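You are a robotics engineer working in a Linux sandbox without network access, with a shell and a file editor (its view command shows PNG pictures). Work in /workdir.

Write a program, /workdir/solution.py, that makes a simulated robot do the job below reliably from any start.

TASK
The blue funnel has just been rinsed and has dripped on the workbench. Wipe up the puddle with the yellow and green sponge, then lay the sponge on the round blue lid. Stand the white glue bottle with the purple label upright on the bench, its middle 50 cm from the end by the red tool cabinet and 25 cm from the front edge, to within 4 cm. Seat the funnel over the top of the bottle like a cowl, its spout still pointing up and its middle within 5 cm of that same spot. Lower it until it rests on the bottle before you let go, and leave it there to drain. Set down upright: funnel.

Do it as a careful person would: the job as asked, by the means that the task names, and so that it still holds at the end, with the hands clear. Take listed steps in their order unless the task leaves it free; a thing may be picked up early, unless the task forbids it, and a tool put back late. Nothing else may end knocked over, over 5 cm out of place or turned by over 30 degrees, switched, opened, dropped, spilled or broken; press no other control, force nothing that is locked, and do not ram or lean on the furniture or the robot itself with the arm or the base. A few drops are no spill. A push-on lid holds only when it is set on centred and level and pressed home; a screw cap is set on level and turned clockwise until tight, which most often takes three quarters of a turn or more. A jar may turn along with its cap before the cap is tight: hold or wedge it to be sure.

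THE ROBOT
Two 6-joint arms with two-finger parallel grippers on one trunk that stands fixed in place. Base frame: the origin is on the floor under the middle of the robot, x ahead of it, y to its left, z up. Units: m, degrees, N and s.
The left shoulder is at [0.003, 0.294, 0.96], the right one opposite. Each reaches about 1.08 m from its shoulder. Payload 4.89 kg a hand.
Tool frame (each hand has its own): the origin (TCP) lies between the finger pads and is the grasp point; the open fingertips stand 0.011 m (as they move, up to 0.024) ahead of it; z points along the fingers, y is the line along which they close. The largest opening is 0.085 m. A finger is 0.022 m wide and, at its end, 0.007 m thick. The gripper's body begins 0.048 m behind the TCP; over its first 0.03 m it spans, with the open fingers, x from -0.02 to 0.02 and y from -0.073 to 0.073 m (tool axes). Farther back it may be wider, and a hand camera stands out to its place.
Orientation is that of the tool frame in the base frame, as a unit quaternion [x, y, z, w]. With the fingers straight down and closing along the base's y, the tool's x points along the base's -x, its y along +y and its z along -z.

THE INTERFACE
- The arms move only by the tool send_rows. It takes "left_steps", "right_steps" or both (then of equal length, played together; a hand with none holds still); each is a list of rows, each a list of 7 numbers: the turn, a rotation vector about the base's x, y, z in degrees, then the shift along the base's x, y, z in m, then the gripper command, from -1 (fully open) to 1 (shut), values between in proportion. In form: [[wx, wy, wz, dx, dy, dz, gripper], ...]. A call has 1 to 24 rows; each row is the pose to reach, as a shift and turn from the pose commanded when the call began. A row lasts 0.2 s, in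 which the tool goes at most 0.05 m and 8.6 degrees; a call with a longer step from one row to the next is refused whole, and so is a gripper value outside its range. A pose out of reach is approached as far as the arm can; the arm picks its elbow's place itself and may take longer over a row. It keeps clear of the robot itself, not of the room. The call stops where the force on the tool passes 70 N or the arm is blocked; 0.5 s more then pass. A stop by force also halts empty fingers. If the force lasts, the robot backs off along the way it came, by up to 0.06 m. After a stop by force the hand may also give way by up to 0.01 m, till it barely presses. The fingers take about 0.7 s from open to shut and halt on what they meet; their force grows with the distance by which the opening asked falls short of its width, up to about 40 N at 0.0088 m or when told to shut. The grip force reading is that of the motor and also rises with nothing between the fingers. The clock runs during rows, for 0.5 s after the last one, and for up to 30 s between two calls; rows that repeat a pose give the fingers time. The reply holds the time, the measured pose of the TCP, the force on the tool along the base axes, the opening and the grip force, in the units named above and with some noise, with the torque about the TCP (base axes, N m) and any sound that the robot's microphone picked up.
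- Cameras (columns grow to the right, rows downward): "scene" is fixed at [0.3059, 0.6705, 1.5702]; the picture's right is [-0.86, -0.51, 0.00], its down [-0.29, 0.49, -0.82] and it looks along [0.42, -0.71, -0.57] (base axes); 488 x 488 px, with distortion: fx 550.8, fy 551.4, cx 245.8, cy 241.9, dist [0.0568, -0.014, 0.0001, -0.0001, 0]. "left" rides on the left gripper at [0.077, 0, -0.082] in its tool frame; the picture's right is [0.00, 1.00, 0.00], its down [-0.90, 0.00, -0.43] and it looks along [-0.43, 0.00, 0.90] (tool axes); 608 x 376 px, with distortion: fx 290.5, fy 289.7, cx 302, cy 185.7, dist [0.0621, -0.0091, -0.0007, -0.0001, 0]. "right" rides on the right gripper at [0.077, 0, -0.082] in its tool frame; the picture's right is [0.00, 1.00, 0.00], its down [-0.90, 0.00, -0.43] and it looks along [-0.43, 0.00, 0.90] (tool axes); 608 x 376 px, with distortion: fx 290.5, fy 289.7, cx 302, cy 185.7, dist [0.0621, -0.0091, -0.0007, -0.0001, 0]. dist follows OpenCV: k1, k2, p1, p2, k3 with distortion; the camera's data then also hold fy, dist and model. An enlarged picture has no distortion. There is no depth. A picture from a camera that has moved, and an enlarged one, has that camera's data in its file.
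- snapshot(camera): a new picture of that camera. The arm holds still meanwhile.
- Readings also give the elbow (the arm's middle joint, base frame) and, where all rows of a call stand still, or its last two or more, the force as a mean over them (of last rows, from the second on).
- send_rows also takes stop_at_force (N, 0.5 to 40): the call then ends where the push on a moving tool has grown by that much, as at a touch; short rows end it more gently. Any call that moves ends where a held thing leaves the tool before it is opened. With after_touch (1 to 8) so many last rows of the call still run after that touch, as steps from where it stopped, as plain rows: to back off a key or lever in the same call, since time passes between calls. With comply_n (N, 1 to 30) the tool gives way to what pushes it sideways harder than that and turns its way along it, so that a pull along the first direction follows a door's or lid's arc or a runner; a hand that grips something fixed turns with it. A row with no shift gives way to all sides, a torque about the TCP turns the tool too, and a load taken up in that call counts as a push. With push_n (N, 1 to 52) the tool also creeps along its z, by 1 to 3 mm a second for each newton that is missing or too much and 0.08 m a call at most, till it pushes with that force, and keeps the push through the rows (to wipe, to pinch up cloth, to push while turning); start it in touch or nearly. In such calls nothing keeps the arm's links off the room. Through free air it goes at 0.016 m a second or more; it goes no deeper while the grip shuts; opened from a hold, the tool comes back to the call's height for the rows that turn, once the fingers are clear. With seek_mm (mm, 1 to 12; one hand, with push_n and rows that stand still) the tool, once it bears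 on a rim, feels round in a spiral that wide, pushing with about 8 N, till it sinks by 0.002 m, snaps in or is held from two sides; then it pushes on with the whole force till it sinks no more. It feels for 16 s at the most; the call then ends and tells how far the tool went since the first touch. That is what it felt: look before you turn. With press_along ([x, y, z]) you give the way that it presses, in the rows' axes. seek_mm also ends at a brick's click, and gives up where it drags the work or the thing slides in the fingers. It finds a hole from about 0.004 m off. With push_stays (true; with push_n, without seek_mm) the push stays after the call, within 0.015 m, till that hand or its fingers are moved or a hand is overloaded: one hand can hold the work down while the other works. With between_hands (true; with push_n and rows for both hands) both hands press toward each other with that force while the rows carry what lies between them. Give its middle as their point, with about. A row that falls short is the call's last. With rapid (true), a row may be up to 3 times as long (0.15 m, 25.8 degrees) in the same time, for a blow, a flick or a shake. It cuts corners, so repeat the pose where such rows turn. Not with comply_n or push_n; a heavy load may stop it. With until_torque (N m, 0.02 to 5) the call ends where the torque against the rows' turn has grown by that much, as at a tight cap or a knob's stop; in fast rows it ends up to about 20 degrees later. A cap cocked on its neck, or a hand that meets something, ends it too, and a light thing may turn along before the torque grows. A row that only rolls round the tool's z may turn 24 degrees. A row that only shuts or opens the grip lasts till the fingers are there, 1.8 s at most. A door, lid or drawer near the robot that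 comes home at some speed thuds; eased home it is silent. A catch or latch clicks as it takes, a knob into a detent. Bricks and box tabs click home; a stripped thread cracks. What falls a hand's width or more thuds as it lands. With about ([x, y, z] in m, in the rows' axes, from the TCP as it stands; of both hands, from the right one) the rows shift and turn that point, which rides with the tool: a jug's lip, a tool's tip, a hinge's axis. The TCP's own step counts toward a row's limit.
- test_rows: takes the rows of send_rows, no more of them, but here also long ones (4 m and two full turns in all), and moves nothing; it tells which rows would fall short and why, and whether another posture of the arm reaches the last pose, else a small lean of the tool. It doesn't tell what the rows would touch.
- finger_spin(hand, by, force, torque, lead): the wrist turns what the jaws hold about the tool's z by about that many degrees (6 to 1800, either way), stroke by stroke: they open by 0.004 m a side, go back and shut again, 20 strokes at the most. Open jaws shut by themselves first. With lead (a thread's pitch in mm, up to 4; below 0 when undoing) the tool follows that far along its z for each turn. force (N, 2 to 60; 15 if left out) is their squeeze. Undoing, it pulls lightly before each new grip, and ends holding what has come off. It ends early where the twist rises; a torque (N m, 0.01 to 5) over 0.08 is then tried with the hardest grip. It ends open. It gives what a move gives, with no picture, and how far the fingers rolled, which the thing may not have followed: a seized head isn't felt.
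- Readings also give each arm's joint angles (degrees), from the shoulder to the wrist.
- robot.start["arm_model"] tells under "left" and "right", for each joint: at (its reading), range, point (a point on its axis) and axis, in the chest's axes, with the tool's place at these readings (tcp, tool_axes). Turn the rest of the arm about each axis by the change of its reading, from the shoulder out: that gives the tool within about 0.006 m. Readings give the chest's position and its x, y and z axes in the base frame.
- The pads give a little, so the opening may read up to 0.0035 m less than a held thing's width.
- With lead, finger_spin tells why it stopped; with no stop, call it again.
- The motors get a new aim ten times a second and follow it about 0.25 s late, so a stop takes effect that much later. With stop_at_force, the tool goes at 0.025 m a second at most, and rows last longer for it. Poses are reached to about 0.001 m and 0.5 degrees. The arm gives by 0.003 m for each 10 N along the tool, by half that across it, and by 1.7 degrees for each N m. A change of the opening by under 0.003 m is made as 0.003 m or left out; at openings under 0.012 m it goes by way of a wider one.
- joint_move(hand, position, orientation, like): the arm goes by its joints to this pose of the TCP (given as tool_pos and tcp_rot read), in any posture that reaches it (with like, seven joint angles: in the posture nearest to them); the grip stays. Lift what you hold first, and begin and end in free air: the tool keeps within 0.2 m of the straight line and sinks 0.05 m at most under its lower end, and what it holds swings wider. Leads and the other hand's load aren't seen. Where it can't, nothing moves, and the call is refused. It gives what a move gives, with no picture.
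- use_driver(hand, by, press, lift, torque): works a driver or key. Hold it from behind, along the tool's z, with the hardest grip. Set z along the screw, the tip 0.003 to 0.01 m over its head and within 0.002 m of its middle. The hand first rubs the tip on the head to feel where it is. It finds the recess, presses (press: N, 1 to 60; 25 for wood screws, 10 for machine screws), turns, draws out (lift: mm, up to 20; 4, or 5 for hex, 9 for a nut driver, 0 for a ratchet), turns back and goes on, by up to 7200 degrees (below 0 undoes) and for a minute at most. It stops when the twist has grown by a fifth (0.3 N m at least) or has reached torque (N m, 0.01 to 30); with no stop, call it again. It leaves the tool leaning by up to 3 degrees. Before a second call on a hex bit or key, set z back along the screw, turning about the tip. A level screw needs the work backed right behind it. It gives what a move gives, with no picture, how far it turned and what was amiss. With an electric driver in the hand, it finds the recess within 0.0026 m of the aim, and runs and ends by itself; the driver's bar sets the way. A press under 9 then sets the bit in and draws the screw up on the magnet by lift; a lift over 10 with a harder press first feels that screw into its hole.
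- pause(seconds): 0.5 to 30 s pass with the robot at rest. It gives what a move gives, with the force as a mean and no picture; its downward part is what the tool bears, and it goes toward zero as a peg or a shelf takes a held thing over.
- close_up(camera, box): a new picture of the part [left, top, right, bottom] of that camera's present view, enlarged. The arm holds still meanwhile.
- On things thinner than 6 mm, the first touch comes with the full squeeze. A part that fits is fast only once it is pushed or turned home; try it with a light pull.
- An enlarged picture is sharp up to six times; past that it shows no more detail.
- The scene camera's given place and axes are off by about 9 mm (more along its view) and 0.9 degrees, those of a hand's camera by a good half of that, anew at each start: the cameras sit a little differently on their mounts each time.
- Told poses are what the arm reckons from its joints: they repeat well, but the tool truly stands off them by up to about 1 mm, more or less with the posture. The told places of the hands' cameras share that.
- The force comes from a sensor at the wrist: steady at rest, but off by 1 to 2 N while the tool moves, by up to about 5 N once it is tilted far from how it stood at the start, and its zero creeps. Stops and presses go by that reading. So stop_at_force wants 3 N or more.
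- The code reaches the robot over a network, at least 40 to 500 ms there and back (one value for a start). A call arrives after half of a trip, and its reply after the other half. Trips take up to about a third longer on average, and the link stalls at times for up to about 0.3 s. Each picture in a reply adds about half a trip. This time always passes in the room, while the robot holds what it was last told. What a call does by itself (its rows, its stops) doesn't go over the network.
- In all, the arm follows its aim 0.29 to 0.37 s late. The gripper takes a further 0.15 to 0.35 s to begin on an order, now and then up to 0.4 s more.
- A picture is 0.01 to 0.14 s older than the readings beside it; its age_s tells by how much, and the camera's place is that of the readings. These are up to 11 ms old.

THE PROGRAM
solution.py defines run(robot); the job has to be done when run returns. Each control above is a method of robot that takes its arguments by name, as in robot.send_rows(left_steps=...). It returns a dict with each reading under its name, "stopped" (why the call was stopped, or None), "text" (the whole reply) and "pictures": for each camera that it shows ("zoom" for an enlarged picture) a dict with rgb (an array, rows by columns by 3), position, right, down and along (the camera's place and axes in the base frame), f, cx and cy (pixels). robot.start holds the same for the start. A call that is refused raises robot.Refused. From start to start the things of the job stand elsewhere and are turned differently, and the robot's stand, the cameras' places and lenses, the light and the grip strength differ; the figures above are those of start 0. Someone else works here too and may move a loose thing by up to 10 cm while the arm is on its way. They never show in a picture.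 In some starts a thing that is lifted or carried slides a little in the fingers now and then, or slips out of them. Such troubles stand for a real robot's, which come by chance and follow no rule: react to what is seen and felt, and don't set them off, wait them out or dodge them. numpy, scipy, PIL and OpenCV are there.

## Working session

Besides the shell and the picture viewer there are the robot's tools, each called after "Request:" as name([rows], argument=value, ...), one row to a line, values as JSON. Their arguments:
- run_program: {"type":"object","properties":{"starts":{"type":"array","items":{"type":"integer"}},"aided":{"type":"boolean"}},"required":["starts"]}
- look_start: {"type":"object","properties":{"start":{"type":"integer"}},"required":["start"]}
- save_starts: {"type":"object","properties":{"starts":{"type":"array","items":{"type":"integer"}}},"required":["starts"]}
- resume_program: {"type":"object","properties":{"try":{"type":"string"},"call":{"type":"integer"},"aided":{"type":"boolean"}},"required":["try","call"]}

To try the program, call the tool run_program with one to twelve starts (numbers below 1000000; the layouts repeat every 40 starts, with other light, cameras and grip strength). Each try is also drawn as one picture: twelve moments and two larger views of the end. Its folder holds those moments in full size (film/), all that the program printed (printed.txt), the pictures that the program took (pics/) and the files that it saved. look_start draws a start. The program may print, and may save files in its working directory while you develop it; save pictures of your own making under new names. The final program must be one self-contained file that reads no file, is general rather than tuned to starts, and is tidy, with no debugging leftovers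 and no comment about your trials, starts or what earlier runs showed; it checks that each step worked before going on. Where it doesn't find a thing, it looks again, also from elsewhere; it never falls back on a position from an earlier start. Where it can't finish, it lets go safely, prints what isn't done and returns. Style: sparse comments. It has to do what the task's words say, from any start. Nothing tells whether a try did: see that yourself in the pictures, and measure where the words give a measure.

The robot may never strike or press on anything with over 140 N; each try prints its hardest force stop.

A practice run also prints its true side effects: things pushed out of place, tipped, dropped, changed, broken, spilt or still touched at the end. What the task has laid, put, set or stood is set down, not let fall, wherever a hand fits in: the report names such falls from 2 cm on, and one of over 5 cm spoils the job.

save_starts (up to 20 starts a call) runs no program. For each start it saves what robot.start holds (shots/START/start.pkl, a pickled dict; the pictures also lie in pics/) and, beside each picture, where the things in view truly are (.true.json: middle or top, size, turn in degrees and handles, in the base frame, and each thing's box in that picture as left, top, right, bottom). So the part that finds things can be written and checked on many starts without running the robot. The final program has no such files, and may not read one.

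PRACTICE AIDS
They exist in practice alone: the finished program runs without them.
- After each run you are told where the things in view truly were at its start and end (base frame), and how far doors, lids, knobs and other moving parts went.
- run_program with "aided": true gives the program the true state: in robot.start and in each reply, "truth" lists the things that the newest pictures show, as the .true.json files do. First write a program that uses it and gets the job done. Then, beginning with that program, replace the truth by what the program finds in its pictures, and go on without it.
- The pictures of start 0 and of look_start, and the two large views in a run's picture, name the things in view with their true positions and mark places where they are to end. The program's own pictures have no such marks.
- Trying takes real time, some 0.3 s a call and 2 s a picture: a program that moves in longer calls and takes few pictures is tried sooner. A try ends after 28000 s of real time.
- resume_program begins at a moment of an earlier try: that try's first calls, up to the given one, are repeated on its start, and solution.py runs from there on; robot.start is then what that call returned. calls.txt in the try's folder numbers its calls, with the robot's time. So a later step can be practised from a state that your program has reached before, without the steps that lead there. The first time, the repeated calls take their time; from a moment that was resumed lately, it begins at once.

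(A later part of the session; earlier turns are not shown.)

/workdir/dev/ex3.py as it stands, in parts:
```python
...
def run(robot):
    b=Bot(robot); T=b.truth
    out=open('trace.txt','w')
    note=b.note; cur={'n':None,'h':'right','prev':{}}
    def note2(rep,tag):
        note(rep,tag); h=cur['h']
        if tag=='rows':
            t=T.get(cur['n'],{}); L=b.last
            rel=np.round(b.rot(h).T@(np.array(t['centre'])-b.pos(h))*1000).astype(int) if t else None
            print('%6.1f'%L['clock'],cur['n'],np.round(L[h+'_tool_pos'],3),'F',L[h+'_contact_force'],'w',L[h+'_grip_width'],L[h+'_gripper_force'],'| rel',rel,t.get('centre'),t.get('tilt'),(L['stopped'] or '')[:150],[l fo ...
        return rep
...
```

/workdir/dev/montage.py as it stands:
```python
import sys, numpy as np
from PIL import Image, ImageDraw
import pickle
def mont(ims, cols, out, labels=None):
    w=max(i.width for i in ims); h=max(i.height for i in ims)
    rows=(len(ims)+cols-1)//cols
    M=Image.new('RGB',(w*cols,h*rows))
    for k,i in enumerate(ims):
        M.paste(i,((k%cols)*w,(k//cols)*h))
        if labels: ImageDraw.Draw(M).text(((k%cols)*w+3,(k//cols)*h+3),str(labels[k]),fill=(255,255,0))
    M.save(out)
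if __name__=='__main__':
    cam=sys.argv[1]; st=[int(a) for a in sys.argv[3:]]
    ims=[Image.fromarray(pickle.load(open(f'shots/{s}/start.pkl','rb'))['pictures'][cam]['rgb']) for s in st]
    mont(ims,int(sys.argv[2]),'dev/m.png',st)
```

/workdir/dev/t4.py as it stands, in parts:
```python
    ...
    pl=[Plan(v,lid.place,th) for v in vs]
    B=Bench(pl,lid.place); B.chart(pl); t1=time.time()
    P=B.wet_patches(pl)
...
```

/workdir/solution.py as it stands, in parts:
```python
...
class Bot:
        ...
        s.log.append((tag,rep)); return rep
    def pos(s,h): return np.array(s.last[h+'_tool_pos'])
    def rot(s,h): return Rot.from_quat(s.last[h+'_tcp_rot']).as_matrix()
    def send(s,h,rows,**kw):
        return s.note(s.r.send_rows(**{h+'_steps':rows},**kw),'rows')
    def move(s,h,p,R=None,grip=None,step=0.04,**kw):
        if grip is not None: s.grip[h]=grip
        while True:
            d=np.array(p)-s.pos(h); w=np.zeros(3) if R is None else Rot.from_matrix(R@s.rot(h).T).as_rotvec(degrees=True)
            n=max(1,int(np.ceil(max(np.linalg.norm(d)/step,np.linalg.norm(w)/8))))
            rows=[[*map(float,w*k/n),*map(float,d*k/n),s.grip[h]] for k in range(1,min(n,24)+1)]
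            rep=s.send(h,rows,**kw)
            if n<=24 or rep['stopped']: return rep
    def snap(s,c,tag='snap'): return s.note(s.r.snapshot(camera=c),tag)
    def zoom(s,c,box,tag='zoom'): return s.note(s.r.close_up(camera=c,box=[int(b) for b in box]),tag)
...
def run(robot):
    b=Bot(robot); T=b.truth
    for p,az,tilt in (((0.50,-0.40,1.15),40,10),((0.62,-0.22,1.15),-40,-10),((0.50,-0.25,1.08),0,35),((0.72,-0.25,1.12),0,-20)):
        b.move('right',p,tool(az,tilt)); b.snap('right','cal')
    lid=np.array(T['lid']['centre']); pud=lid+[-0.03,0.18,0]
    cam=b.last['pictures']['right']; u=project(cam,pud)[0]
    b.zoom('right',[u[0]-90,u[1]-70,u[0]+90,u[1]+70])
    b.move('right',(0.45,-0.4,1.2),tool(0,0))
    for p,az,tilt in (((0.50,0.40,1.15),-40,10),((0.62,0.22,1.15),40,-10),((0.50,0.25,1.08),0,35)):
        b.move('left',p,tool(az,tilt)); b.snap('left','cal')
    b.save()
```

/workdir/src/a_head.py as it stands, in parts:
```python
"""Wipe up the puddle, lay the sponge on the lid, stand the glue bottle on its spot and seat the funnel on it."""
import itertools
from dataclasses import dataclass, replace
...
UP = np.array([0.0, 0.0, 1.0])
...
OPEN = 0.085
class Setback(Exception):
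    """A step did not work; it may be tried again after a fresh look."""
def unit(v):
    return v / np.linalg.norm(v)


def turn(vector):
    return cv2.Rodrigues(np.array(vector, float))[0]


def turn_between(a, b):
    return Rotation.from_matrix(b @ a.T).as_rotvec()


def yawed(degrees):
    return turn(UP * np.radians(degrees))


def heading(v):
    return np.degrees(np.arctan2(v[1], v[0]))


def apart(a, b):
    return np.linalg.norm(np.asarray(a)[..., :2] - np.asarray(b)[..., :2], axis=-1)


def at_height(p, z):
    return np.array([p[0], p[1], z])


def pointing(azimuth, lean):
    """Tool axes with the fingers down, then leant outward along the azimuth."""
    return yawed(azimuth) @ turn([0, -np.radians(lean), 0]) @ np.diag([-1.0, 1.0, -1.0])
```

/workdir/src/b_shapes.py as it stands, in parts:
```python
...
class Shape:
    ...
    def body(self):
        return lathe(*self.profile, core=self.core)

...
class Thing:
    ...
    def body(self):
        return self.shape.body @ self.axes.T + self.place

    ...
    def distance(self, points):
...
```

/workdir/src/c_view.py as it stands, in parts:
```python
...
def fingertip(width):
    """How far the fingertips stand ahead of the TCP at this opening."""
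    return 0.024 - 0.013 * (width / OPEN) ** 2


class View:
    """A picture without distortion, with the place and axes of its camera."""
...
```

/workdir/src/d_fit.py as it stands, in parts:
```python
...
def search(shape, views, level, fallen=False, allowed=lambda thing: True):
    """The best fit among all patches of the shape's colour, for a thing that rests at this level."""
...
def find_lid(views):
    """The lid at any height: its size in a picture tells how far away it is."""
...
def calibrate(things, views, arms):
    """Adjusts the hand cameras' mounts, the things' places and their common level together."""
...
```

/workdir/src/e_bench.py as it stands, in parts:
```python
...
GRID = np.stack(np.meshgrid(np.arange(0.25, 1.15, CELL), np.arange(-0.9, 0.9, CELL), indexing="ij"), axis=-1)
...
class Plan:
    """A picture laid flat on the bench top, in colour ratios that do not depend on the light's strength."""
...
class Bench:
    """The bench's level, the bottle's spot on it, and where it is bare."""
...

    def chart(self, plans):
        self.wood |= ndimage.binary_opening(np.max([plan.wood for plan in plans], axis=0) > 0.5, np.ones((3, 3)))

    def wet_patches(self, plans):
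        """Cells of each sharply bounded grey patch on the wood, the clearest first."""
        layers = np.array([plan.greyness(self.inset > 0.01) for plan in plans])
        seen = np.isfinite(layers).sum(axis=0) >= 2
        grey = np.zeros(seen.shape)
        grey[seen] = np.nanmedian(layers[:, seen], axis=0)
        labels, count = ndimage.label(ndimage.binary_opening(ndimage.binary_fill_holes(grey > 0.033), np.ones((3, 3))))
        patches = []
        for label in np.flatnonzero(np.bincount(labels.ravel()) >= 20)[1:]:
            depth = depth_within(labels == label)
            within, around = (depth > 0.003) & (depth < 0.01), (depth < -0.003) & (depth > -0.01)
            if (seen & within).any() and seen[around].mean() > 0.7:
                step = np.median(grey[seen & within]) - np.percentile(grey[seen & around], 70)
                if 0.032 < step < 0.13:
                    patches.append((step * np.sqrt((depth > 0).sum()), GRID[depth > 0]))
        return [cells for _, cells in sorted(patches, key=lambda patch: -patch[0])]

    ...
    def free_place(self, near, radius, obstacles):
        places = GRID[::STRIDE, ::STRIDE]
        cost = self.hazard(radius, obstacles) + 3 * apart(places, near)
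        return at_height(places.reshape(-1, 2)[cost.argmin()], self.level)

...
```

View /workdir/dev/m.png

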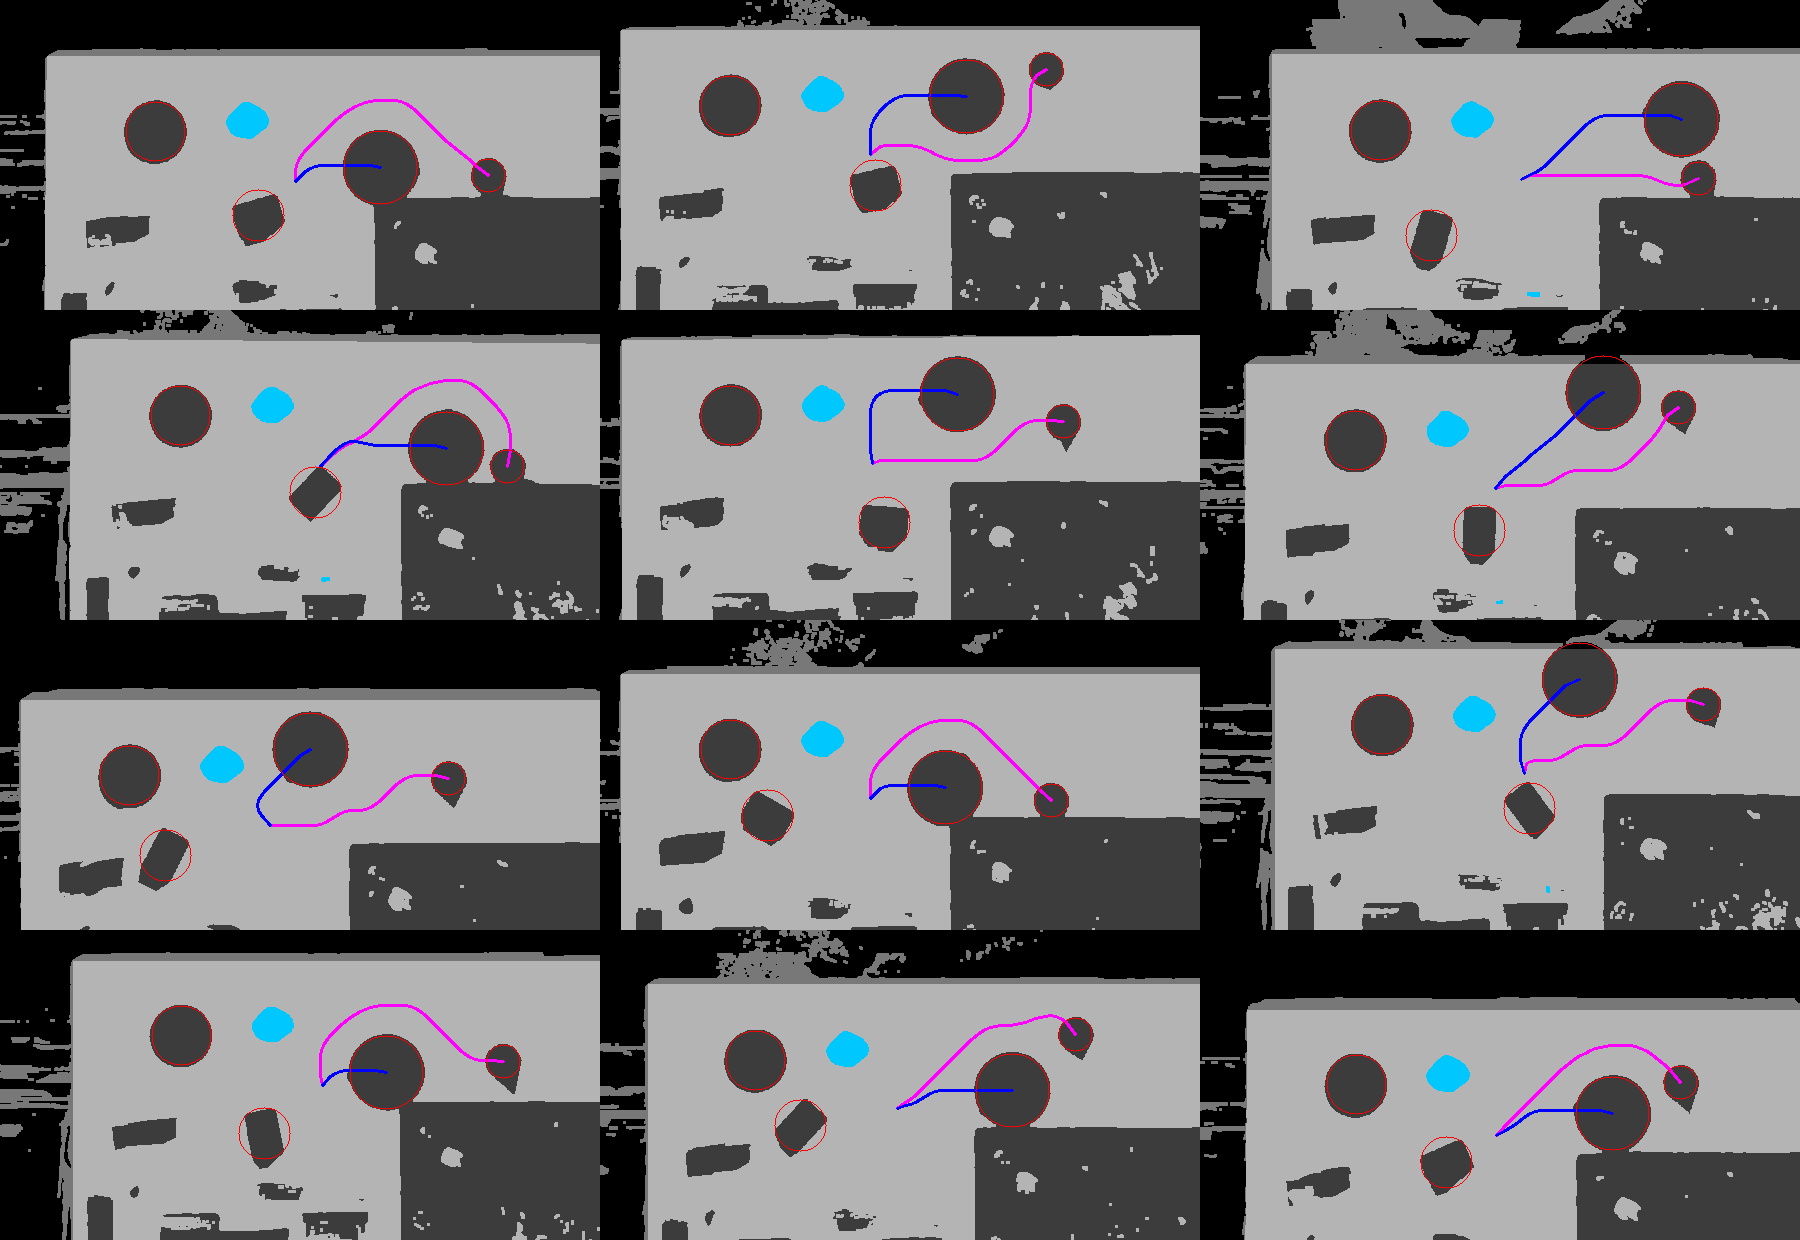

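```bash
cd /workdir && python - <<'E'
p='src/e_bench.py'; s=open(p).read()
s=s.replace('''    def chart(self, plans):
        self.wood |= ndimage.binary_opening(np.max([plan.wood for plan in plans], axis=0) > 0.5, np.ones((3, 3)))
''','''    def chart(self, plans, things):
        self.wood |= ndimage.binary_opening(np.max([plan.wood for plan in plans], axis=0) > 0.5, np.ones((3, 3)))
        for thing in things:
            self.wood |= apart(GRID, thing.place) < thing.shape.radius() + 0.01
''')
open(p,'w').write(s)
E
sed -i 's/B.chart(pl)/B.chart(pl,th)/' dev/t4.py
cat > src/f_arm.py <<'E'
# ---------------------------------------------------------------- arms

CAMERA = np.array([0.077, 0.0, -0.082])
ROW_TIME, ROW_TURN, MOST_ROWS = 0.2, 7.0, 24
JOINTS = [0, 1, 3, 4, 5, 6]
HAND_BALLS = np.array([[0.083, 0, -0.096, 0.033], [0, 0, -0.09, 0.044], [0, 0, -0.14, 0.048],
                       [0, 0, -0.19, 0.05], [0, 0, -0.242, 0.058]])


@dataclass(frozen=True, eq=False)
class Pose:
    place: np.ndarray
    axes: np.ndarray

    def shifted(self, shift):
        return Pose(self.place + shift, self.axes)

    def back(self, distance):
        return self.shifted(-distance * self.axes[:, 2])

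    @property
    def azimuth(self):
        return heading(self.axes[:, 1]) - 90


def sweep(poses, step):
    """Poses along the straight ways from each pose to the next, at most a step and a row's turn apart."""
    path = []
    for a, b in zip(poses, poses[1:]):
        shift, twist = b.place - a.place, turn_between(a.axes, b.axes)
        count = int(np.ceil(max(np.linalg.norm(shift) / step, np.degrees(np.linalg.norm(twist)) / ROW_TURN, 1)))
        path += [Pose(a.place + k / count * shift, turn(k / count * twist) @ a.axes) for k in range(1, count + 1)]
    return path


def finger_parts(pose, width):
    """Corners of each finger's pad and link."""
    w, tip = width / 2, fingertip(width)
    pad = 0.012, ((w - 0.001, tip + 0.001), (w + 0.008, tip + 0.001), (w + 0.013, tip - 0.04),
                  (w - 0.001, tip - 0.06), (w + 0.013, tip - 0.06))
    link = 0.018, ((w + 0.002, tip - 0.044), (w + 0.022, tip - 0.044), (w + 0.035, -0.068), (w, -0.068))
    return [np.array([(x, side * y, z) for x in (-half, half) for y, z in corners]) @ pose.axes.T + pose.place
            for side in (-1, 1) for half, corners in (pad, link)]


@dataclass(frozen=True)
class Grip:
    height: float  # where on the thing the fingers close
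    short: float  # how far short of that point the TCP stays
    opening: float
    least_width: float  # narrower than this, the thing is gone
    carry_height: float


GRIPS = {SPONGE: Grip(0.028, 0.0, 0.044, 0.04, 0.04),
         BOTTLE: Grip(0.141, 0.011, 0.018, 0.023, 0.025),
         FUNNEL: Grip(0.098, 0.0, 0.0, 0.011, 0.03)}


@dataclass(frozen=True, eq=False)
class Load:
    """How a thing sits in the hand."""

    shape: Shape
    foot: np.ndarray  # in the tool frame
    axes: np.ndarray

    @classmethod
    def of(cls, thing, pose):
        return cls(thing.shape, (thing.place - pose.place) @ pose.axes, pose.axes.T @ thing.axes)

    def at(self, pose):
        return Thing(self.shape, pose.place + pose.axes @ self.foot, pose.axes @ self.axes)

    def standing(self, place, azimuth):
        """The pose of the tool that holds the thing upright with its foot at this place."""
        axes = yawed(azimuth - Pose(place, self.axes.T).azimuth) @ self.axes.T
        return Pose(place - axes @ self.foot, axes)


class Arm:
    """An arm with its gripper and hand camera."""

    def __init__(self, robot, side, readings):
        self.robot, self.side, self.readings = robot, side, readings
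        self.mount_error = np.zeros(6)
        self.opening = OPEN
        self.load = None
        model, chest = readings["arm_model"][side], np.array(readings["chest position"])
        self.rest_angles, self.limits = np.radians(model["at"])[JOINTS], np.radians(model["range"])[JOINTS]
        self.pivots = np.array(model["point"])[JOINTS] + chest
        self.hinges = [unit(axis) for axis in np.array(model["axis"])[JOINTS]]
        self.rest = Pose(model["tcp"] + chest, Rotation.from_matrix(np.transpose(model["tool_axes"])).as_matrix())

    def read(self, name):
        return np.array(self.readings[f"{self.side}_{name}"])

    @property
    def pose(self):
        return Pose(self.read("tool_pos"), Rotation.from_quat(self.read("tcp_rot")).as_matrix())

    @property
    def held(self):
        return self.load.at(self.pose)

    def fingers(self):
        return finger_parts(self.pose, self.read("grip_width"))

    def outward(self, point):
        return heading(point - self.pivots[0])

    def chain(self, angles):
        """The tool's pose at these joint angles, and a point on each joint's axis with its direction."""
        axes, shift, pivots, hinges = np.eye(3), np.zeros(3), [], []
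        for pivot, hinge, angle in zip(self.pivots, self.hinges, angles - self.rest_angles):
            pivots.append(axes @ pivot + shift)
            hinges.append(axes @ hinge)
            axes = axes @ turn(hinge * angle)
            shift = pivots[-1] - axes @ pivot
        return Pose(axes @ self.rest.place + shift, axes @ self.rest.axes), np.array(pivots), np.array(hinges)

    def joints_along(self, path):
        """The joints' places at each pose of a path; None if the arm cannot follow it with some bend to spare."""
        angles, places = np.radians(self.read("joint angles"))[JOINTS], []
        for goal in path:
            for _ in range(60):
                pose, pivots, hinges = self.chain(angles)
                error = np.r_[goal.place - pose.place, 0.3 * turn_between(pose.axes, goal.axes)]
                if np.linalg.norm(error) < 5e-4:
                    break
                slopes = np.c_[np.cross(hinges, pose.place - pivots), 0.3 * hinges]
                step = slopes @ np.linalg.solve(slopes.T @ slopes + 1e-4 * np.eye(6), error)
                angles = np.clip(angles + step / max(1, np.abs(step).max() / 0.3), *(self.limits + [0.15, -0.15]).T)
            else:
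                return None
            places.append(pivots)
        return places

    def room(self, poses, things, level, load=None):
        """The least distance of arm and load from the things on a way; negative if the way cannot be gone."""
        path = poses[:1] + sweep(poses, 0.025)
        joints = self.joints_along(path)
        if joints is None:
            return -1.0
        points, radii, carried = [], [], []
        for pose, pivots in zip(path, joints):
            fingers = np.vstack(finger_parts(pose, GRIPS[load.shape].opening + 0.01 if load else OPEN))
            links = np.vstack([np.linspace(pivots[2], pivots[3], 5), pivots[4]])
            points += [fingers, HAND_BALLS[:, :3] @ pose.axes.T + pose.place, links]
            radii += [np.zeros(len(fingers)), HAND_BALLS[:, 3], np.full(len(links), 0.06)]
            carried += [load.at(pose).body[::2]] if load else []
        if (np.vstack(points)[:, 2] - np.concatenate(radii)).min() < level + 0.002:
            return -1.0
        points, radii = np.vstack(points + carried), np.concatenate(radii + [np.zeros(len(body)) for body in carried])
        return min([(thing.distance(points) - radii).min() for thing in things], default=1.0)

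    def look(self):
        return View(self.robot.snapshot(camera=self.side)["pictures"][self.side], self)

    def send(self, motions, **options):
        command = 1 - 2 * self.opening / OPEN
        rows = [[float(value) for value in (*motion, command)] for motion in motions]
        try:
            reply = self.robot.send_rows(**{f"{self.side}_steps": rows}, **options)
        except self.robot.Refused as refusal:
            raise Setback(f"a move was refused: {refusal}") from refusal
        self.readings.update(reply)
        self.check_hold()
        return reply["stopped"]

    def check_hold(self):
        if self.load and (self.read("grip_width") < GRIPS[self.load.shape].least_width or self.read("gripper_force") < 2):
            name, self.load = self.load.shape.name, None
            raise Setback(f"the {name} is not in the fingers")

    def follow(self, poses, speed=0.2, **options):
        """Moves through the poses; tells whether a touch that was watched for ended the move."""
        path = sweep([self.pose, *poses], speed * ROW_TIME)
        for first in range(0, len(path), MOST_ROWS):
            start, part = self.pose, path[first:first + MOST_ROWS]
            stopped = self.send([(*np.degrees(turn_between(start.axes, pose.axes)), *(pose.place - start.place))
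                                 for pose in part], **options)
            if stopped and "stop_at_force" in options and "force" in stopped:
                return True
            if stopped or np.linalg.norm(self.pose.place - part[-1].place) > 0.015:
                raise Setback(f"the {self.side} arm fell short: {stopped or 'out of reach'}")
        return False

    def feel(self, goal):
        """Moves gently toward a pose; tells whether something firm was met on the way."""
        last = None
        while self.follow([goal], 0.025, stop_at_force=3):
            if last is not None and np.linalg.norm(self.pose.place - last) < 0.0015:
                return True
            last = self.pose.place
        return False

    def grip(self, opening):
        self.opening = opening
        self.send(np.zeros((3, 6)))

    def release(self):
        self.load = None
        self.grip(OPEN)


E
cat > src/g_job.py <<'E'
# ---------------------------------------------------------------- the job

LOOKS = (((0.50, 0.40, 1.15), -40, 10), ((0.62, 0.22, 1.15), 40, -10), ((0.50, 0.25, 1.10), 0, 35),
         ((0.72, 0.25, 1.14), 0, -20))  # place, azimuth and lean of the left tool; mirrored for the right
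MORE_LOOKS = (((0.60, 0.05, 1.20), 0, 10), ((0.68, 0.50, 1.18), -10, 0), ((0.42, 0.15, 1.15), -20, 15))
PARKED = ((0.45, 0.38, 1.18), 0, 10)
TRAVEL_HEIGHT, STAND_OFF = 0.28, 0.10
SWERVES = (0, 15, -15, 30, -30, 45, -45, 60, -60, 80, -80)
FAIR_MATCH = 0.35
ATTEMPTS = 10


def stance(arm, place, azimuth, lean):
    side = np.sign(arm.pivots[0, 1])
    return Pose(np.multiply(place, (1, side, 1)), pointing(side * azimuth, lean))


def best_fit(things):
    return max((thing for thing in things if thing and thing.match > FAIR_MATCH), key=lambda thing: thing.match, default=None)


def roomiest(options, room, enough=0.02):
    """The first option that leaves enough room, or else the one that leaves the most."""
    best, most = None, 0.002
    for option in options:
        found = room(option)
        if found > enough:
            return option
        if found > most:
            best, most = option, found
    if best is None:
        raise Setback("there is no clear way within reach")
    return best


def shifted_much(a, b):
    turned = a.shape is SPONGE and abs(np.cross(a.axes[:, 0], b.axes[:, 0])[2]) > 0.1
    return turned or apart(a.place, b.place) > 0.007


class Job:
    def __init__(self, robot):
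        readings = dict(robot.start)
        self.left, self.right = self.arms = [Arm(robot, side, readings) for side in ("left", "right")]
        self.first_views = [View(readings["pictures"][arm.side], arm) for arm in self.arms]
        self.things = {}
        self.bench = self.puddle = None
        self.wiped = self.lowered = False

    # ---- what stands where

    def others(self, *shapes):
        return [thing for shape, thing in self.things.items() if shape not in shapes]

    def height(self, shape):
        return self.things[shape].place[2] - self.bench.level

    def sponge_laid(self):
        return apart(self.things[SPONGE].place, self.things[LID].place) < 0.02

    def bottle_stood(self):
        return self.things[BOTTLE].tilt < 10 and apart(self.things[BOTTLE].place, self.bench.spot) < 0.025

    def funnel_on_bottle(self):
        return self.height(FUNNEL) > SEAT - 0.03 and self.things[FUNNEL].tilt < 45

    def funnel_seated(self):
        funnel = self.things[FUNNEL]
        return (self.lowered and abs(self.height(FUNNEL) - SEAT) < 0.01 and funnel.tilt < 12
                and apart(funnel.point(0.06), self.bench.spot) < 0.035)

    def undone(self):
        known = len(self.things) == 4 and self.bench
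        return [step for step, done in (("wiping up the puddle", self.wiped),
                                        ("laying the sponge on the lid", known and self.sponge_laid()),
                                        ("standing the bottle on its spot", known and self.bottle_stood()),
                                        ("seating the funnel", known and self.funnel_seated())) if not done]

    # ---- looking

    def look_round(self, looks):
        views = []
        for arm in (self.right, self.left):
            for look in looks:
                arm.follow([stance(arm, *look)])
                views.append(arm.look())
            arm.follow([stance(arm, *PARKED)])
        return views

    def recognise(self, views):
        """All four things, each in the best fitting of the ways that it may rest."""
        known = self.things.get(LID)
        lid = best_fit([known and fit(known, views, STANDING)]) or best_fit([find_lid(views)])
        if not lid:
            raise Setback("the lid is not in sight")
        level = self.bench.level if self.bench else lid.place[2]
        found = {LID: lid}
        for shape, rests in ((SPONGE, (0, LID.height)), (FUNNEL, (0, SEAT)), (BOTTLE, (0,))):
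            if shape is BOTTLE and found[FUNNEL].place[2] > level + SEAT / 2:
                found[BOTTLE] = Thing(BOTTLE, at_height(found[FUNNEL].point(0.08), level), np.eye(3))
                continue
            found[shape] = best_fit([search(shape, views, level + rest) for rest in (rests if self.bench else rests[:1])])
            if not found[shape]:
                raise Setback(f"the {shape.name} is not in sight")
        return found

    def interpret(self, views):
        things = self.recognise(views)
        if not self.bench:
            things = dict(zip(things, calibrate(list(things.values()), views, self.arms)))
        elif things[FUNNEL].place[2] > self.bench.level + SEAT / 2:
            things[FUNNEL] = fit(things[FUNNEL], views, LOOSE)
        if not self.wiped:
            plans = [Plan(view, things[LID].place, things.values()) for view in views]
            self.bench = self.bench or Bench(plans, things[LID].place)
            self.bench.chart(plans, things.values())
        self.things = things
        if self.puddle is None:
            self.puddle = next((patch for patch in self.bench.wet_patches(plans) if len(patch) > 150), None)
            if self.puddle is None:
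                raise Setback("the puddle is not in sight")

    def take_stock(self):
        views, self.first_views = self.first_views + self.look_round(LOOKS), []
        try:
            self.interpret(views)
        except Setback:
            self.interpret(views + self.look_round(MORE_LOOKS))

    def look_at(self, arm, target, swerve=0):
        def viewpoint(lean):
            axes = pointing(arm.outward(target) + swerve, lean)
            camera = target - 0.4 * axes @ unit(np.array([-0.25, 0, 1]))
            place = camera - axes @ CAMERA
            return Pose(at_height(place, max(place[2], self.bench.level + TRAVEL_HEIGHT)), axes)

        self.travel(arm, roomiest(map(viewpoint, (25, 35, 15, 45)), lambda pose: self.room(arm, [pose])))
        return arm.look()

    def sight(self, shape, views):
        """The thing as it is now, looked for about the place where it was last seen; None if it is not there."""
        last = self.things[shape]
        seen = fit(last, views, STANDING)
        if seen.match > 0.6 and not shifted_much(seen, last):
            return seen
        return best_fit([seen, search(shape, views, last.place[2], allowed=lambda thing: apart(thing.place, last.place) < 0.2)])

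    def find(self, arm, shape):
        """Looks at a thing, from other sides too if need be."""
        for swerve in (0, 30, -30):
            seen = self.sight(shape, [self.look_at(arm, self.things[shape].point(shape.eye), swerve)])
            if seen:
                self.things[shape] = seen
                return seen
        raise Setback(f"the {shape.name} is not where it was")

    # ---- moving

    def room(self, arm, poses, *ignored, load=None):
        return arm.room(poses, self.others(*ignored), self.bench.level, load)

    def above(self, arm, pose):
        rise = max(self.bench.level + TRAVEL_HEIGHT - pose.place[2], 0)
        return pose.shifted(rise * yawed(arm.outward(pose.place)) @ np.array([-0.5, 0, 1]))

    def travel(self, arm, goal):
        ways = [[self.above(arm, arm.pose), self.above(arm, goal), goal]]
        if apart(arm.pose.place, goal.place) < 0.15:
            ways.insert(0, [goal])
        arm.follow(next((way for way in ways if self.room(arm, [arm.pose, *way]) > 0.03), ways[-1]))

    def park(self, arm):
        self.travel(arm, stance(arm, *PARKED))

    def grasps(self, arm, thing):
        """Tool axes for taking a thing, the handiest first."""
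        outward = arm.outward(thing.place)
        if thing.shape is not SPONGE:
            return [pointing(outward + swerve, lean) for lean in (45, 30, 15) for swerve in SWERVES]
        along = outward + (heading(thing.axes[:, 0]) - outward + 90) % 180 - 90
        return [yawed(outward) @ turn([0, -np.radians(lean), 0]) @ yawed(-outward) @ pointing(azimuth, 0)
                for lean in (0, 8, 16) for azimuth in (along, along - np.copysign(180, along - outward))]

    def grasp_pose(self, thing, axes):
        grip = GRIPS[thing.shape]
        return Pose(thing.point(grip.height), axes).back(grip.short)

    def approach_room(self, arm, thing, axes):
        pose = self.grasp_pose(thing, axes)
        return self.room(arm, [self.above(arm, pose.back(STAND_OFF)), pose.back(STAND_OFF), pose], thing.shape)

    def close_in(self, arm, shape):
        """Brings the open fingers round a thing, look by look; tells whether it kept still."""
        axes = roomiest(self.grasps(arm, self.things[shape]), lambda axes: self.approach_room(arm, self.things[shape], axes))
        self.travel(arm, self.grasp_pose(self.things[shape], axes).back(STAND_OFF))
        views = []
        for back in (STAND_OFF / 2, 0, 0):
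            views.append(arm.look())
            last, seen = self.things[shape], self.sight(shape, views[-1:])
            if not seen or shifted_much(seen, last):
                if len(views) > 1:
                    arm.follow([self.grasp_pose(last, axes).back(STAND_OFF)], 0.1)
                self.things[shape] = seen or self.find(arm, shape)
                return False
            self.things[shape] = fit(seen, views, STANDING, (4, 3, 3))
            if arm.feel(self.grasp_pose(self.things[shape], axes).back(back)):
                raise Setback(f"the hand met something on its way to the {shape.name}")
        return True

    def pick(self, arm, shape):
        if not any(self.close_in(arm, shape) for _ in range(6)):
            raise Setback(f"the {shape.name} does not keep still")
        arm.grip(GRIPS[shape].opening)
        thing, pose = self.things[shape], arm.pose
        # Closing fingers draw the thing to their middle and square it to their pads.
        load = Load.of(thing, pose)
        up = unit(load.axes[:, 2] * [1, 0, 1])
        grip_point = load.foot + GRIPS[shape].height * load.axes[:, 2]
        arm.load = Load(shape, grip_point * [1, 0, 1] - GRIPS[shape].height * up,
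                        np.c_[np.cross([0, 1, 0], up), [0, 1, 0], up])
        self.lowered &= shape is not FUNNEL
        arm.check_hold()

    def carry_way(self, arm, goal):
        """Places for the held thing's foot on a way to above the goal, low over whatever lies under it."""
        shape, start = arm.load.shape, arm.held.place
        low, radius = GRIPS[shape].carry_height, shape.radius()
        obstacles = self.others(shape)
        route = self.bench.route(start, goal, radius, [t for t in obstacles if apart(t.place, goal) > 0.03])
        heights = np.full(len(route), self.bench.level + low)
        for thing in obstacles:
            tall = thing.body[thing.body[:, 2] > self.bench.level + low - 0.01]
            if len(tall):
                near = apart(route, thing.place) < radius + thing.shape.radius(low - 0.01) + 0.015
                heights[near] = np.maximum(heights[near], tall[:, 2].max() + 0.02)
        return [at_height(point, z) for i, z in enumerate(np.maximum(heights[:-1], heights[1:]))
                for point in route[i:i + 2]]

    def carry(self, arm, goal, azimuths=None):
        """Takes the held thing to above the goal, with the hand turned so that it can set it down and draw back."""
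        load, places, now = arm.load, self.carry_way(arm, goal), arm.pose.azimuth
        places = [p for p, before in zip(places, [None, *places]) if before is None or (p != before).any()]
        gone = np.r_[0, np.cumsum(apart(places[1:], places[:-1]))] + 1e-6

        def way(azimuth):
            turns = now + ((azimuth - now + 180) % 360 - 180) * gone / gone[-1]
            return [load.standing(place, angle) for place, angle in zip([*places, places[-1]], [now, *turns[1:], azimuth])]

        def room(azimuth):
            down = load.standing(goal, azimuth)
            under = [thing.shape for thing in self.others() if apart(thing.place, goal) < 0.03]
            return min(self.room(arm, way(azimuth), load.shape, load=load),
                       self.room(arm, [down, down.back(STAND_OFF)], load.shape, *under))

        azimuths = azimuths or [arm.outward(goal) + swerve for swerve in SWERVES]
        arm.follow(way(roomiest(azimuths, room, 0.012)), 0.06)

    def lower(self, arm, goal):
        """Lowers the held thing till it rests; tells how far above the goal that is."""
        down = arm.load.standing(goal, arm.pose.azimuth)
        if not arm.feel(down.shifted(-0.015 * UP)):
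            raise Setback(f"the {arm.load.shape.name} met no support")
        return arm.pose.place[2] - down.place[2]

    def let_go(self, arm, place):
        shape, axes = arm.load.shape, arm.held.axes
        arm.follow([arm.pose.shifted(-0.0007 * UP)])
        arm.release()
        self.things[shape] = Thing(shape, place, yawed(heading(axes[:, 0])))
        arm.follow([arm.pose.back(STAND_OFF)], 0.1)

    def put(self, arm, goal):
        shape = arm.load.shape
        self.carry(arm, goal)
        if self.lower(arm, goal) > 0.02:
            raise Setback(f"something is in the way of the {shape.name}")
        self.let_go(arm, goal)
        self.things[shape] = self.sight(shape, [arm.look()]) or self.find(arm, shape)

    def put_aside(self, arm):
        """Sets the held thing on the nearest free place that the job does not need."""
        shape = arm.load.shape
        needed = [self.bench.spot] + ([] if self.wiped else [self.puddle.mean(axis=0)])
        obstacles = self.others(shape) + [Thing(FUNNEL, place, np.eye(3)) for place in needed]
        self.put(arm, self.bench.free_place(arm.held.place, shape.radius(), obstacles))

    def make_room(self, shape, place, distance):
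        if apart(self.things[shape].place, place) < distance:
            self.pick(self.left, shape)
            self.put_aside(self.left)

    def free_hands(self):
        for arm in self.arms:
            with suppress(Setback):
                if arm.load:
                    self.put_aside(arm)
            with suppress(Setback):
                if arm.load:
                    self.lower(arm, at_height(arm.held.place, self.bench.level))
            with suppress(Setback):
                if arm.opening < OPEN:
                    arm.release()
                if self.bench and arm.pose.place[2] < self.bench.level + TRAVEL_HEIGHT - 0.01:
                    arm.follow([arm.pose.back(0.04), self.above(arm, arm.pose.back(0.04))], 0.1)

    # ---- the steps

    def strokes(self, arm, azimuth):
        """Poses that take the sponge twice round over the whole puddle, broadside on."""
        axes = yawed(azimuth)[:2, :2]
        low, high = (extreme(self.puddle @ axes, axis=0) for extreme in (np.min, np.max))
        span = max(high[0] - low[0] - 0.06, 0.02)
        lanes = (low[0] + high[0]) / 2 + np.linspace(-span / 2, span / 2, 2 + 2 * int(span / 0.07))
        ends = (low[1] - 0.008, high[1] + 0.008)
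        corners = [axes @ (lane, end) for i, lane in enumerate(lanes) for end in ends[::(-1) ** i]]
        return [arm.load.standing(at_height(corner, self.bench.level), azimuth) for corner in corners * 2]

    def wipe(self):
        arm, middle = self.right, at_height(self.puddle.mean(axis=0), self.bench.level)
        self.make_room(FUNNEL, middle, 0.12)
        self.park(self.left)
        self.pick(arm, SPONGE)
        for _ in range(4):
            azimuth = roomiest([arm.outward(middle) + swerve for swerve in SWERVES],
                               lambda azimuth: self.room(arm, self.strokes(arm, azimuth), SPONGE, load=arm.load))
            strokes = self.strokes(arm, azimuth)
            start = arm.load.at(strokes[0]).place
            self.carry(arm, start, [azimuth])
            rise = self.lower(arm, start)
            arm.follow([pose.shifted(rise * UP) for pose in strokes], 0.06, push_n=6, press_along=[0, 0, -1])
            self.carry(arm, self.things[LID].point(LID.height))
            views = [self.look_at(self.left, middle, swerve) for swerve in (-25, 5, 35)]
            self.things[SPONGE] = arm.held
            plans = [Plan(view, middle, self.things.values()) for view in views]
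            left = [patch for patch in self.bench.wet_patches(plans) if apart(patch, middle).min() < 0.08]
            self.wiped = not left
            self.things[LID] = self.sight(LID, views) or self.things[LID]
            self.park(self.left)
            if self.wiped:
                return
            self.puddle = np.vstack(left)
        raise Setback("the bench is still wet")

    def lay_sponge(self):
        if not self.right.load:
            self.find(self.right, LID)
            self.pick(self.right, SPONGE)
        self.put(self.right, self.things[LID].point(LID.height))
        self.park(self.right)
        if not self.sponge_laid():
            raise Setback("the sponge is not on the middle of the lid")

    def stand_bottle(self):
        self.make_room(FUNNEL, self.things[BOTTLE].place, 0.05)
        self.make_room(FUNNEL, self.bench.spot, 0.115)
        self.pick(self.left, BOTTLE)
        self.put(self.left, self.bench.spot)
        if not self.bottle_stood():
            raise Setback("the bottle is not on its spot")

    def seat_funnel(self):
        arm = self.left
        self.look_at(self.right, self.bench.spot + 0.15 * UP)
        self.pick(arm, FUNNEL)
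        self.carry(arm, self.things[BOTTLE].point(SEAT))
        for _ in range(3):
            views = [arm.look(), self.right.look()]
            funnel, bottle = best_fit([fit(arm.held, views, LOOSE)]), self.sight(BOTTLE, views[1:])
            if funnel:
                arm.load = Load.of(funnel, arm.pose)
            if bottle and shifted_much(bottle, self.things[BOTTLE]):
                self.things[BOTTLE] = bottle
            if not self.bottle_stood():
                raise Setback("the bottle is no longer on its spot")
            seat = self.things[BOTTLE].point(SEAT)
            hover = arm.load.standing(self.things[BOTTLE].point(BOTTLE.height + 0.02), arm.pose.azimuth)
            arm.follow([hover, hover.shifted(-0.05 * UP)], 0.06)
            if self.lower(arm, seat) < 0.007:
                self.let_go(arm, seat)
                self.lowered = True
                return
            arm.follow([Pose(at_height(arm.pose.place, hover.place[2]), arm.pose.axes)], 0.06)
        raise Setback("the funnel does not go down over the bottle")

    def work(self):
        if not self.wiped:
            self.wipe()
        if self.right.load or not self.sponge_laid():
            self.lay_sponge()
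        if not self.bottle_stood():
            self.stand_bottle()
        if not self.funnel_seated():
            self.seat_funnel()


def run(robot):
    job = Job(robot)
    for attempt in range(ATTEMPTS + 1):
        try:
            job.take_stock()
            if not job.undone():
                print("Done.")
                return
            if attempt < ATTEMPTS:
                job.work()
        except Setback as setback:
            print(f"Setback: {setback}.")
        job.free_hands()
    print("Not done:", "; ".join(job.undone()) or "the last check")
E
sed -i 's/^import itertools$/import itertools\nfrom contextlib import suppress/' src/a_head.py
cat > dev/hooks.py <<'E'


# ==== DEV HOOKS
import pickle as _pk, time as _time, traceback as _tb
_run = run
class _Spy:
    def __init__(s, robot):
        s.r = robot; s.start = robot.start; s.Refused = robot.Refused; s.n = 0; s.out = open('trace.txt', 'w'); s.log = []; s.T = {}
        s.note('start', robot.start, {})
    def say(s, *a): print(*a, file=s.out, flush=True)
    def note(s, name, rep, kw):
        for t in rep.get('truth') or []: s.T[t['name']] = t
        s.log.append((name, s.n, dict(rep), {k: v for k, v in kw.items() if 'steps' not in k}))
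        if name == 'send_rows':
            h = 'left' if 'left_steps' in kw else 'right'
            tr = ' '.join('%s%s%s' % (n[0].upper(), np.round(np.array(s.T[n]['centre']) * 1000).astype(int).tolist(), s.T[n].get('tilt', '')) for n in ('sponge', 'glue bottle', 'funnel') if n in s.T).replace(', ', ',')
            snd = [l for l in rep['text'].split('\n') if 'heard' in l]
            s.say('%3d %6.1f' % (s.n, rep['clock']), h[0], len(kw[h + '_steps']), np.round(np.array(rep[h + '_tool_pos']) * 1000, 1).tolist(), 'F', rep[h + '_contact_force'], 'w', rep[h + '_grip_width'], rep[h + '_gripper_force'], '|', tr, (rep['stopped'] or '')[:90], *snd)
        elif name == 'snapshot': s.say('%3d' % s.n, 'snap', kw['camera'])
    def __getattr__(s, name):
        def call(**kw):
            rep = getattr(s.r, name)(**kw); s.n += 1; s.note(name, rep, kw); return rep
        return call
def _desc(t):
    return 'None' if t is None else '%s %s tilt %.1f m %.2f' % (t.shape.name, np.round(t.place * 1000, 1).tolist(), t.tilt, t.match)
def run(robot):
    spy = _Spy(robot); jobs = []
    def wrap(cls, name, after=None):
        f = getattr(cls, name)
        def g(self, *a, **k):
            if cls is Job and not jobs: jobs.append(self)
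            if not after: spy.say('   >', name, *[getattr(x, 'name', None) or getattr(x, 'side', None) or (np.round(x, 3) if isinstance(x, np.ndarray) and x.size < 4 else '') for x in a])
            try: r = f(self, *a, **k)
            except Setback as e:
                if not getattr(e, 'told', 0): spy.say('   ! SETBACK in', name, ':', e); e.told = 1
                raise
            if after: spy.say('   =', name, after(self, r))
            return r
        setattr(cls, name, g)
    for n in ('take_stock', 'wipe', 'lay_sponge', 'stand_bottle', 'seat_funnel', 'pick', 'carry', 'put_aside', 'free_hands', 'find', 'let_go', 'right_up', 'close_in'):
        if hasattr(Job, n): wrap(Job, n)
    wrap(Job, 'sight', lambda j, r: _desc(r))
    wrap(Job, 'lower', lambda j, r: '%.1f mm' % (r * 1000))
    wrap(Job, 'interpret', lambda j, r: '; '.join(_desc(t) for t in j.things.values()) + ' spot %s' % np.round(j.bench.spot, 4))
    wrap(Bench, 'wet_patches', lambda j, r: [(np.round(p.mean(0), 3).tolist(), len(p)) for p in r])
    _of = Load.of.__func__
    def of(cls, thing, pose):
        spy.say('   = load', _desc(thing)); return _of(cls, thing, pose)
    Load.of = classmethod(of)
    try: _run(spy)
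    except Exception:
        spy.say(_tb.format_exc()); print(_tb.format_exc()[-900:])
    j = jobs[0]
    _pk.dump(dict(log=spy.log, mount={a.side: a.mount_error for a in j.arms}, level=j.bench and j.bench.level, spot=j.bench and j.bench.spot, puddle=j.puddle), open('log.pkl', 'wb'))
E
cat > dev/build.py <<'E'
import sys,glob
s=''.join(open(f).read() for f in sorted(glob.glob('/workdir/src/*.py')))
if 'dev' in sys.argv: s+=open('/workdir/dev/hooks.py').read()
open('/workdir/solution.py','w').write(s)
compile(s,'solution.py','exec'); print(len(s.split('\n')),'lines')
E
python dev/build.py dev
```

```text
1195 lines
```

Request:
run_program(starts=[0], aided=true)

```text
start 0: the program ran to its end; ended at 865 s after 422 calls; force stops 0; side effects: funnel tipped; funnel on the floor; picture: runs/007_start0/film.png
truly, at the start (base frame, m): sponge middle [0.86, -0.125, 0.816]; lid middle [0.69, -0.33, 0.805], turned -90.0 degrees; glue bottle middle [0.78, 0.336, 0.887], turned -71.0 degrees; arms' mounting strip top [0.675, 0.45, 0.8], turned -90.0 degrees; funnel middle [0.764, 0.13, 0.862], turned 84.0 degrees
truly, at the end (base frame, m): sponge middle [0.69, -0.33, 0.826]; lid middle [0.69, -0.33, 0.805], turned -90.0 degrees; glue bottle middle [0.79, -0.055, 0.887], turned -98.0 degrees; arms' mounting strip top [0.675, 0.45, 0.8], turned -90.0 degrees
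truly, parts that move: steering wheel turns from -35 (shut) to 35 (open) degrees: -0 at the start, -0 to -0 on the way, -0 at the end; transmitter power switch slides from 0 (shut) to 8 (open) mm: 0 at the start, 0 to 0 on the way, 0 at the end; throttle trigger slides from 0 (shut) to 12 (open) mm: -0 at the start, -0 to -0 on the way, -0 at the end; front right wheel hub turns from 0 (shut) to 360 (open) degrees: 0 at the start, 0 to 0 on the way, 0 at the end; front outer door latch turns from 0 (shut) to 90 (open) degrees: 0 at the start, 0 to 0 on the way, 0 at the end; outer battery door turns from 0 (shut) to 90 (open) degrees: 90 at the start, 90 to 90 on the way, 90 at the end; rear outer door latch turns from 0 (shut) to 90 (open) degrees: 0 at the start, 0 to 0 on the way, 0 at the end; rear right wheel hub turns from 0 (shut) to 360 (open) degrees: 0 at the start, 0 to 0 on the way, 0 at the end
Setback: the funnel does not go down over the bottle.
Setback: the funnel is not in sight.
Setback: the funnel is not in sight.
Setback: the funnel is not in sight.
Setback: the funnel is not in sight.
Setback: the funnel is not in sight.
Setback: the funnel is not in sight.
Setback: the funnel is not in sight.
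Setback: the funnel is not in sight.
Setback: the funnel is not in sight.
Setback: the funnel is not in sight.
Not done: seating the funnel
```

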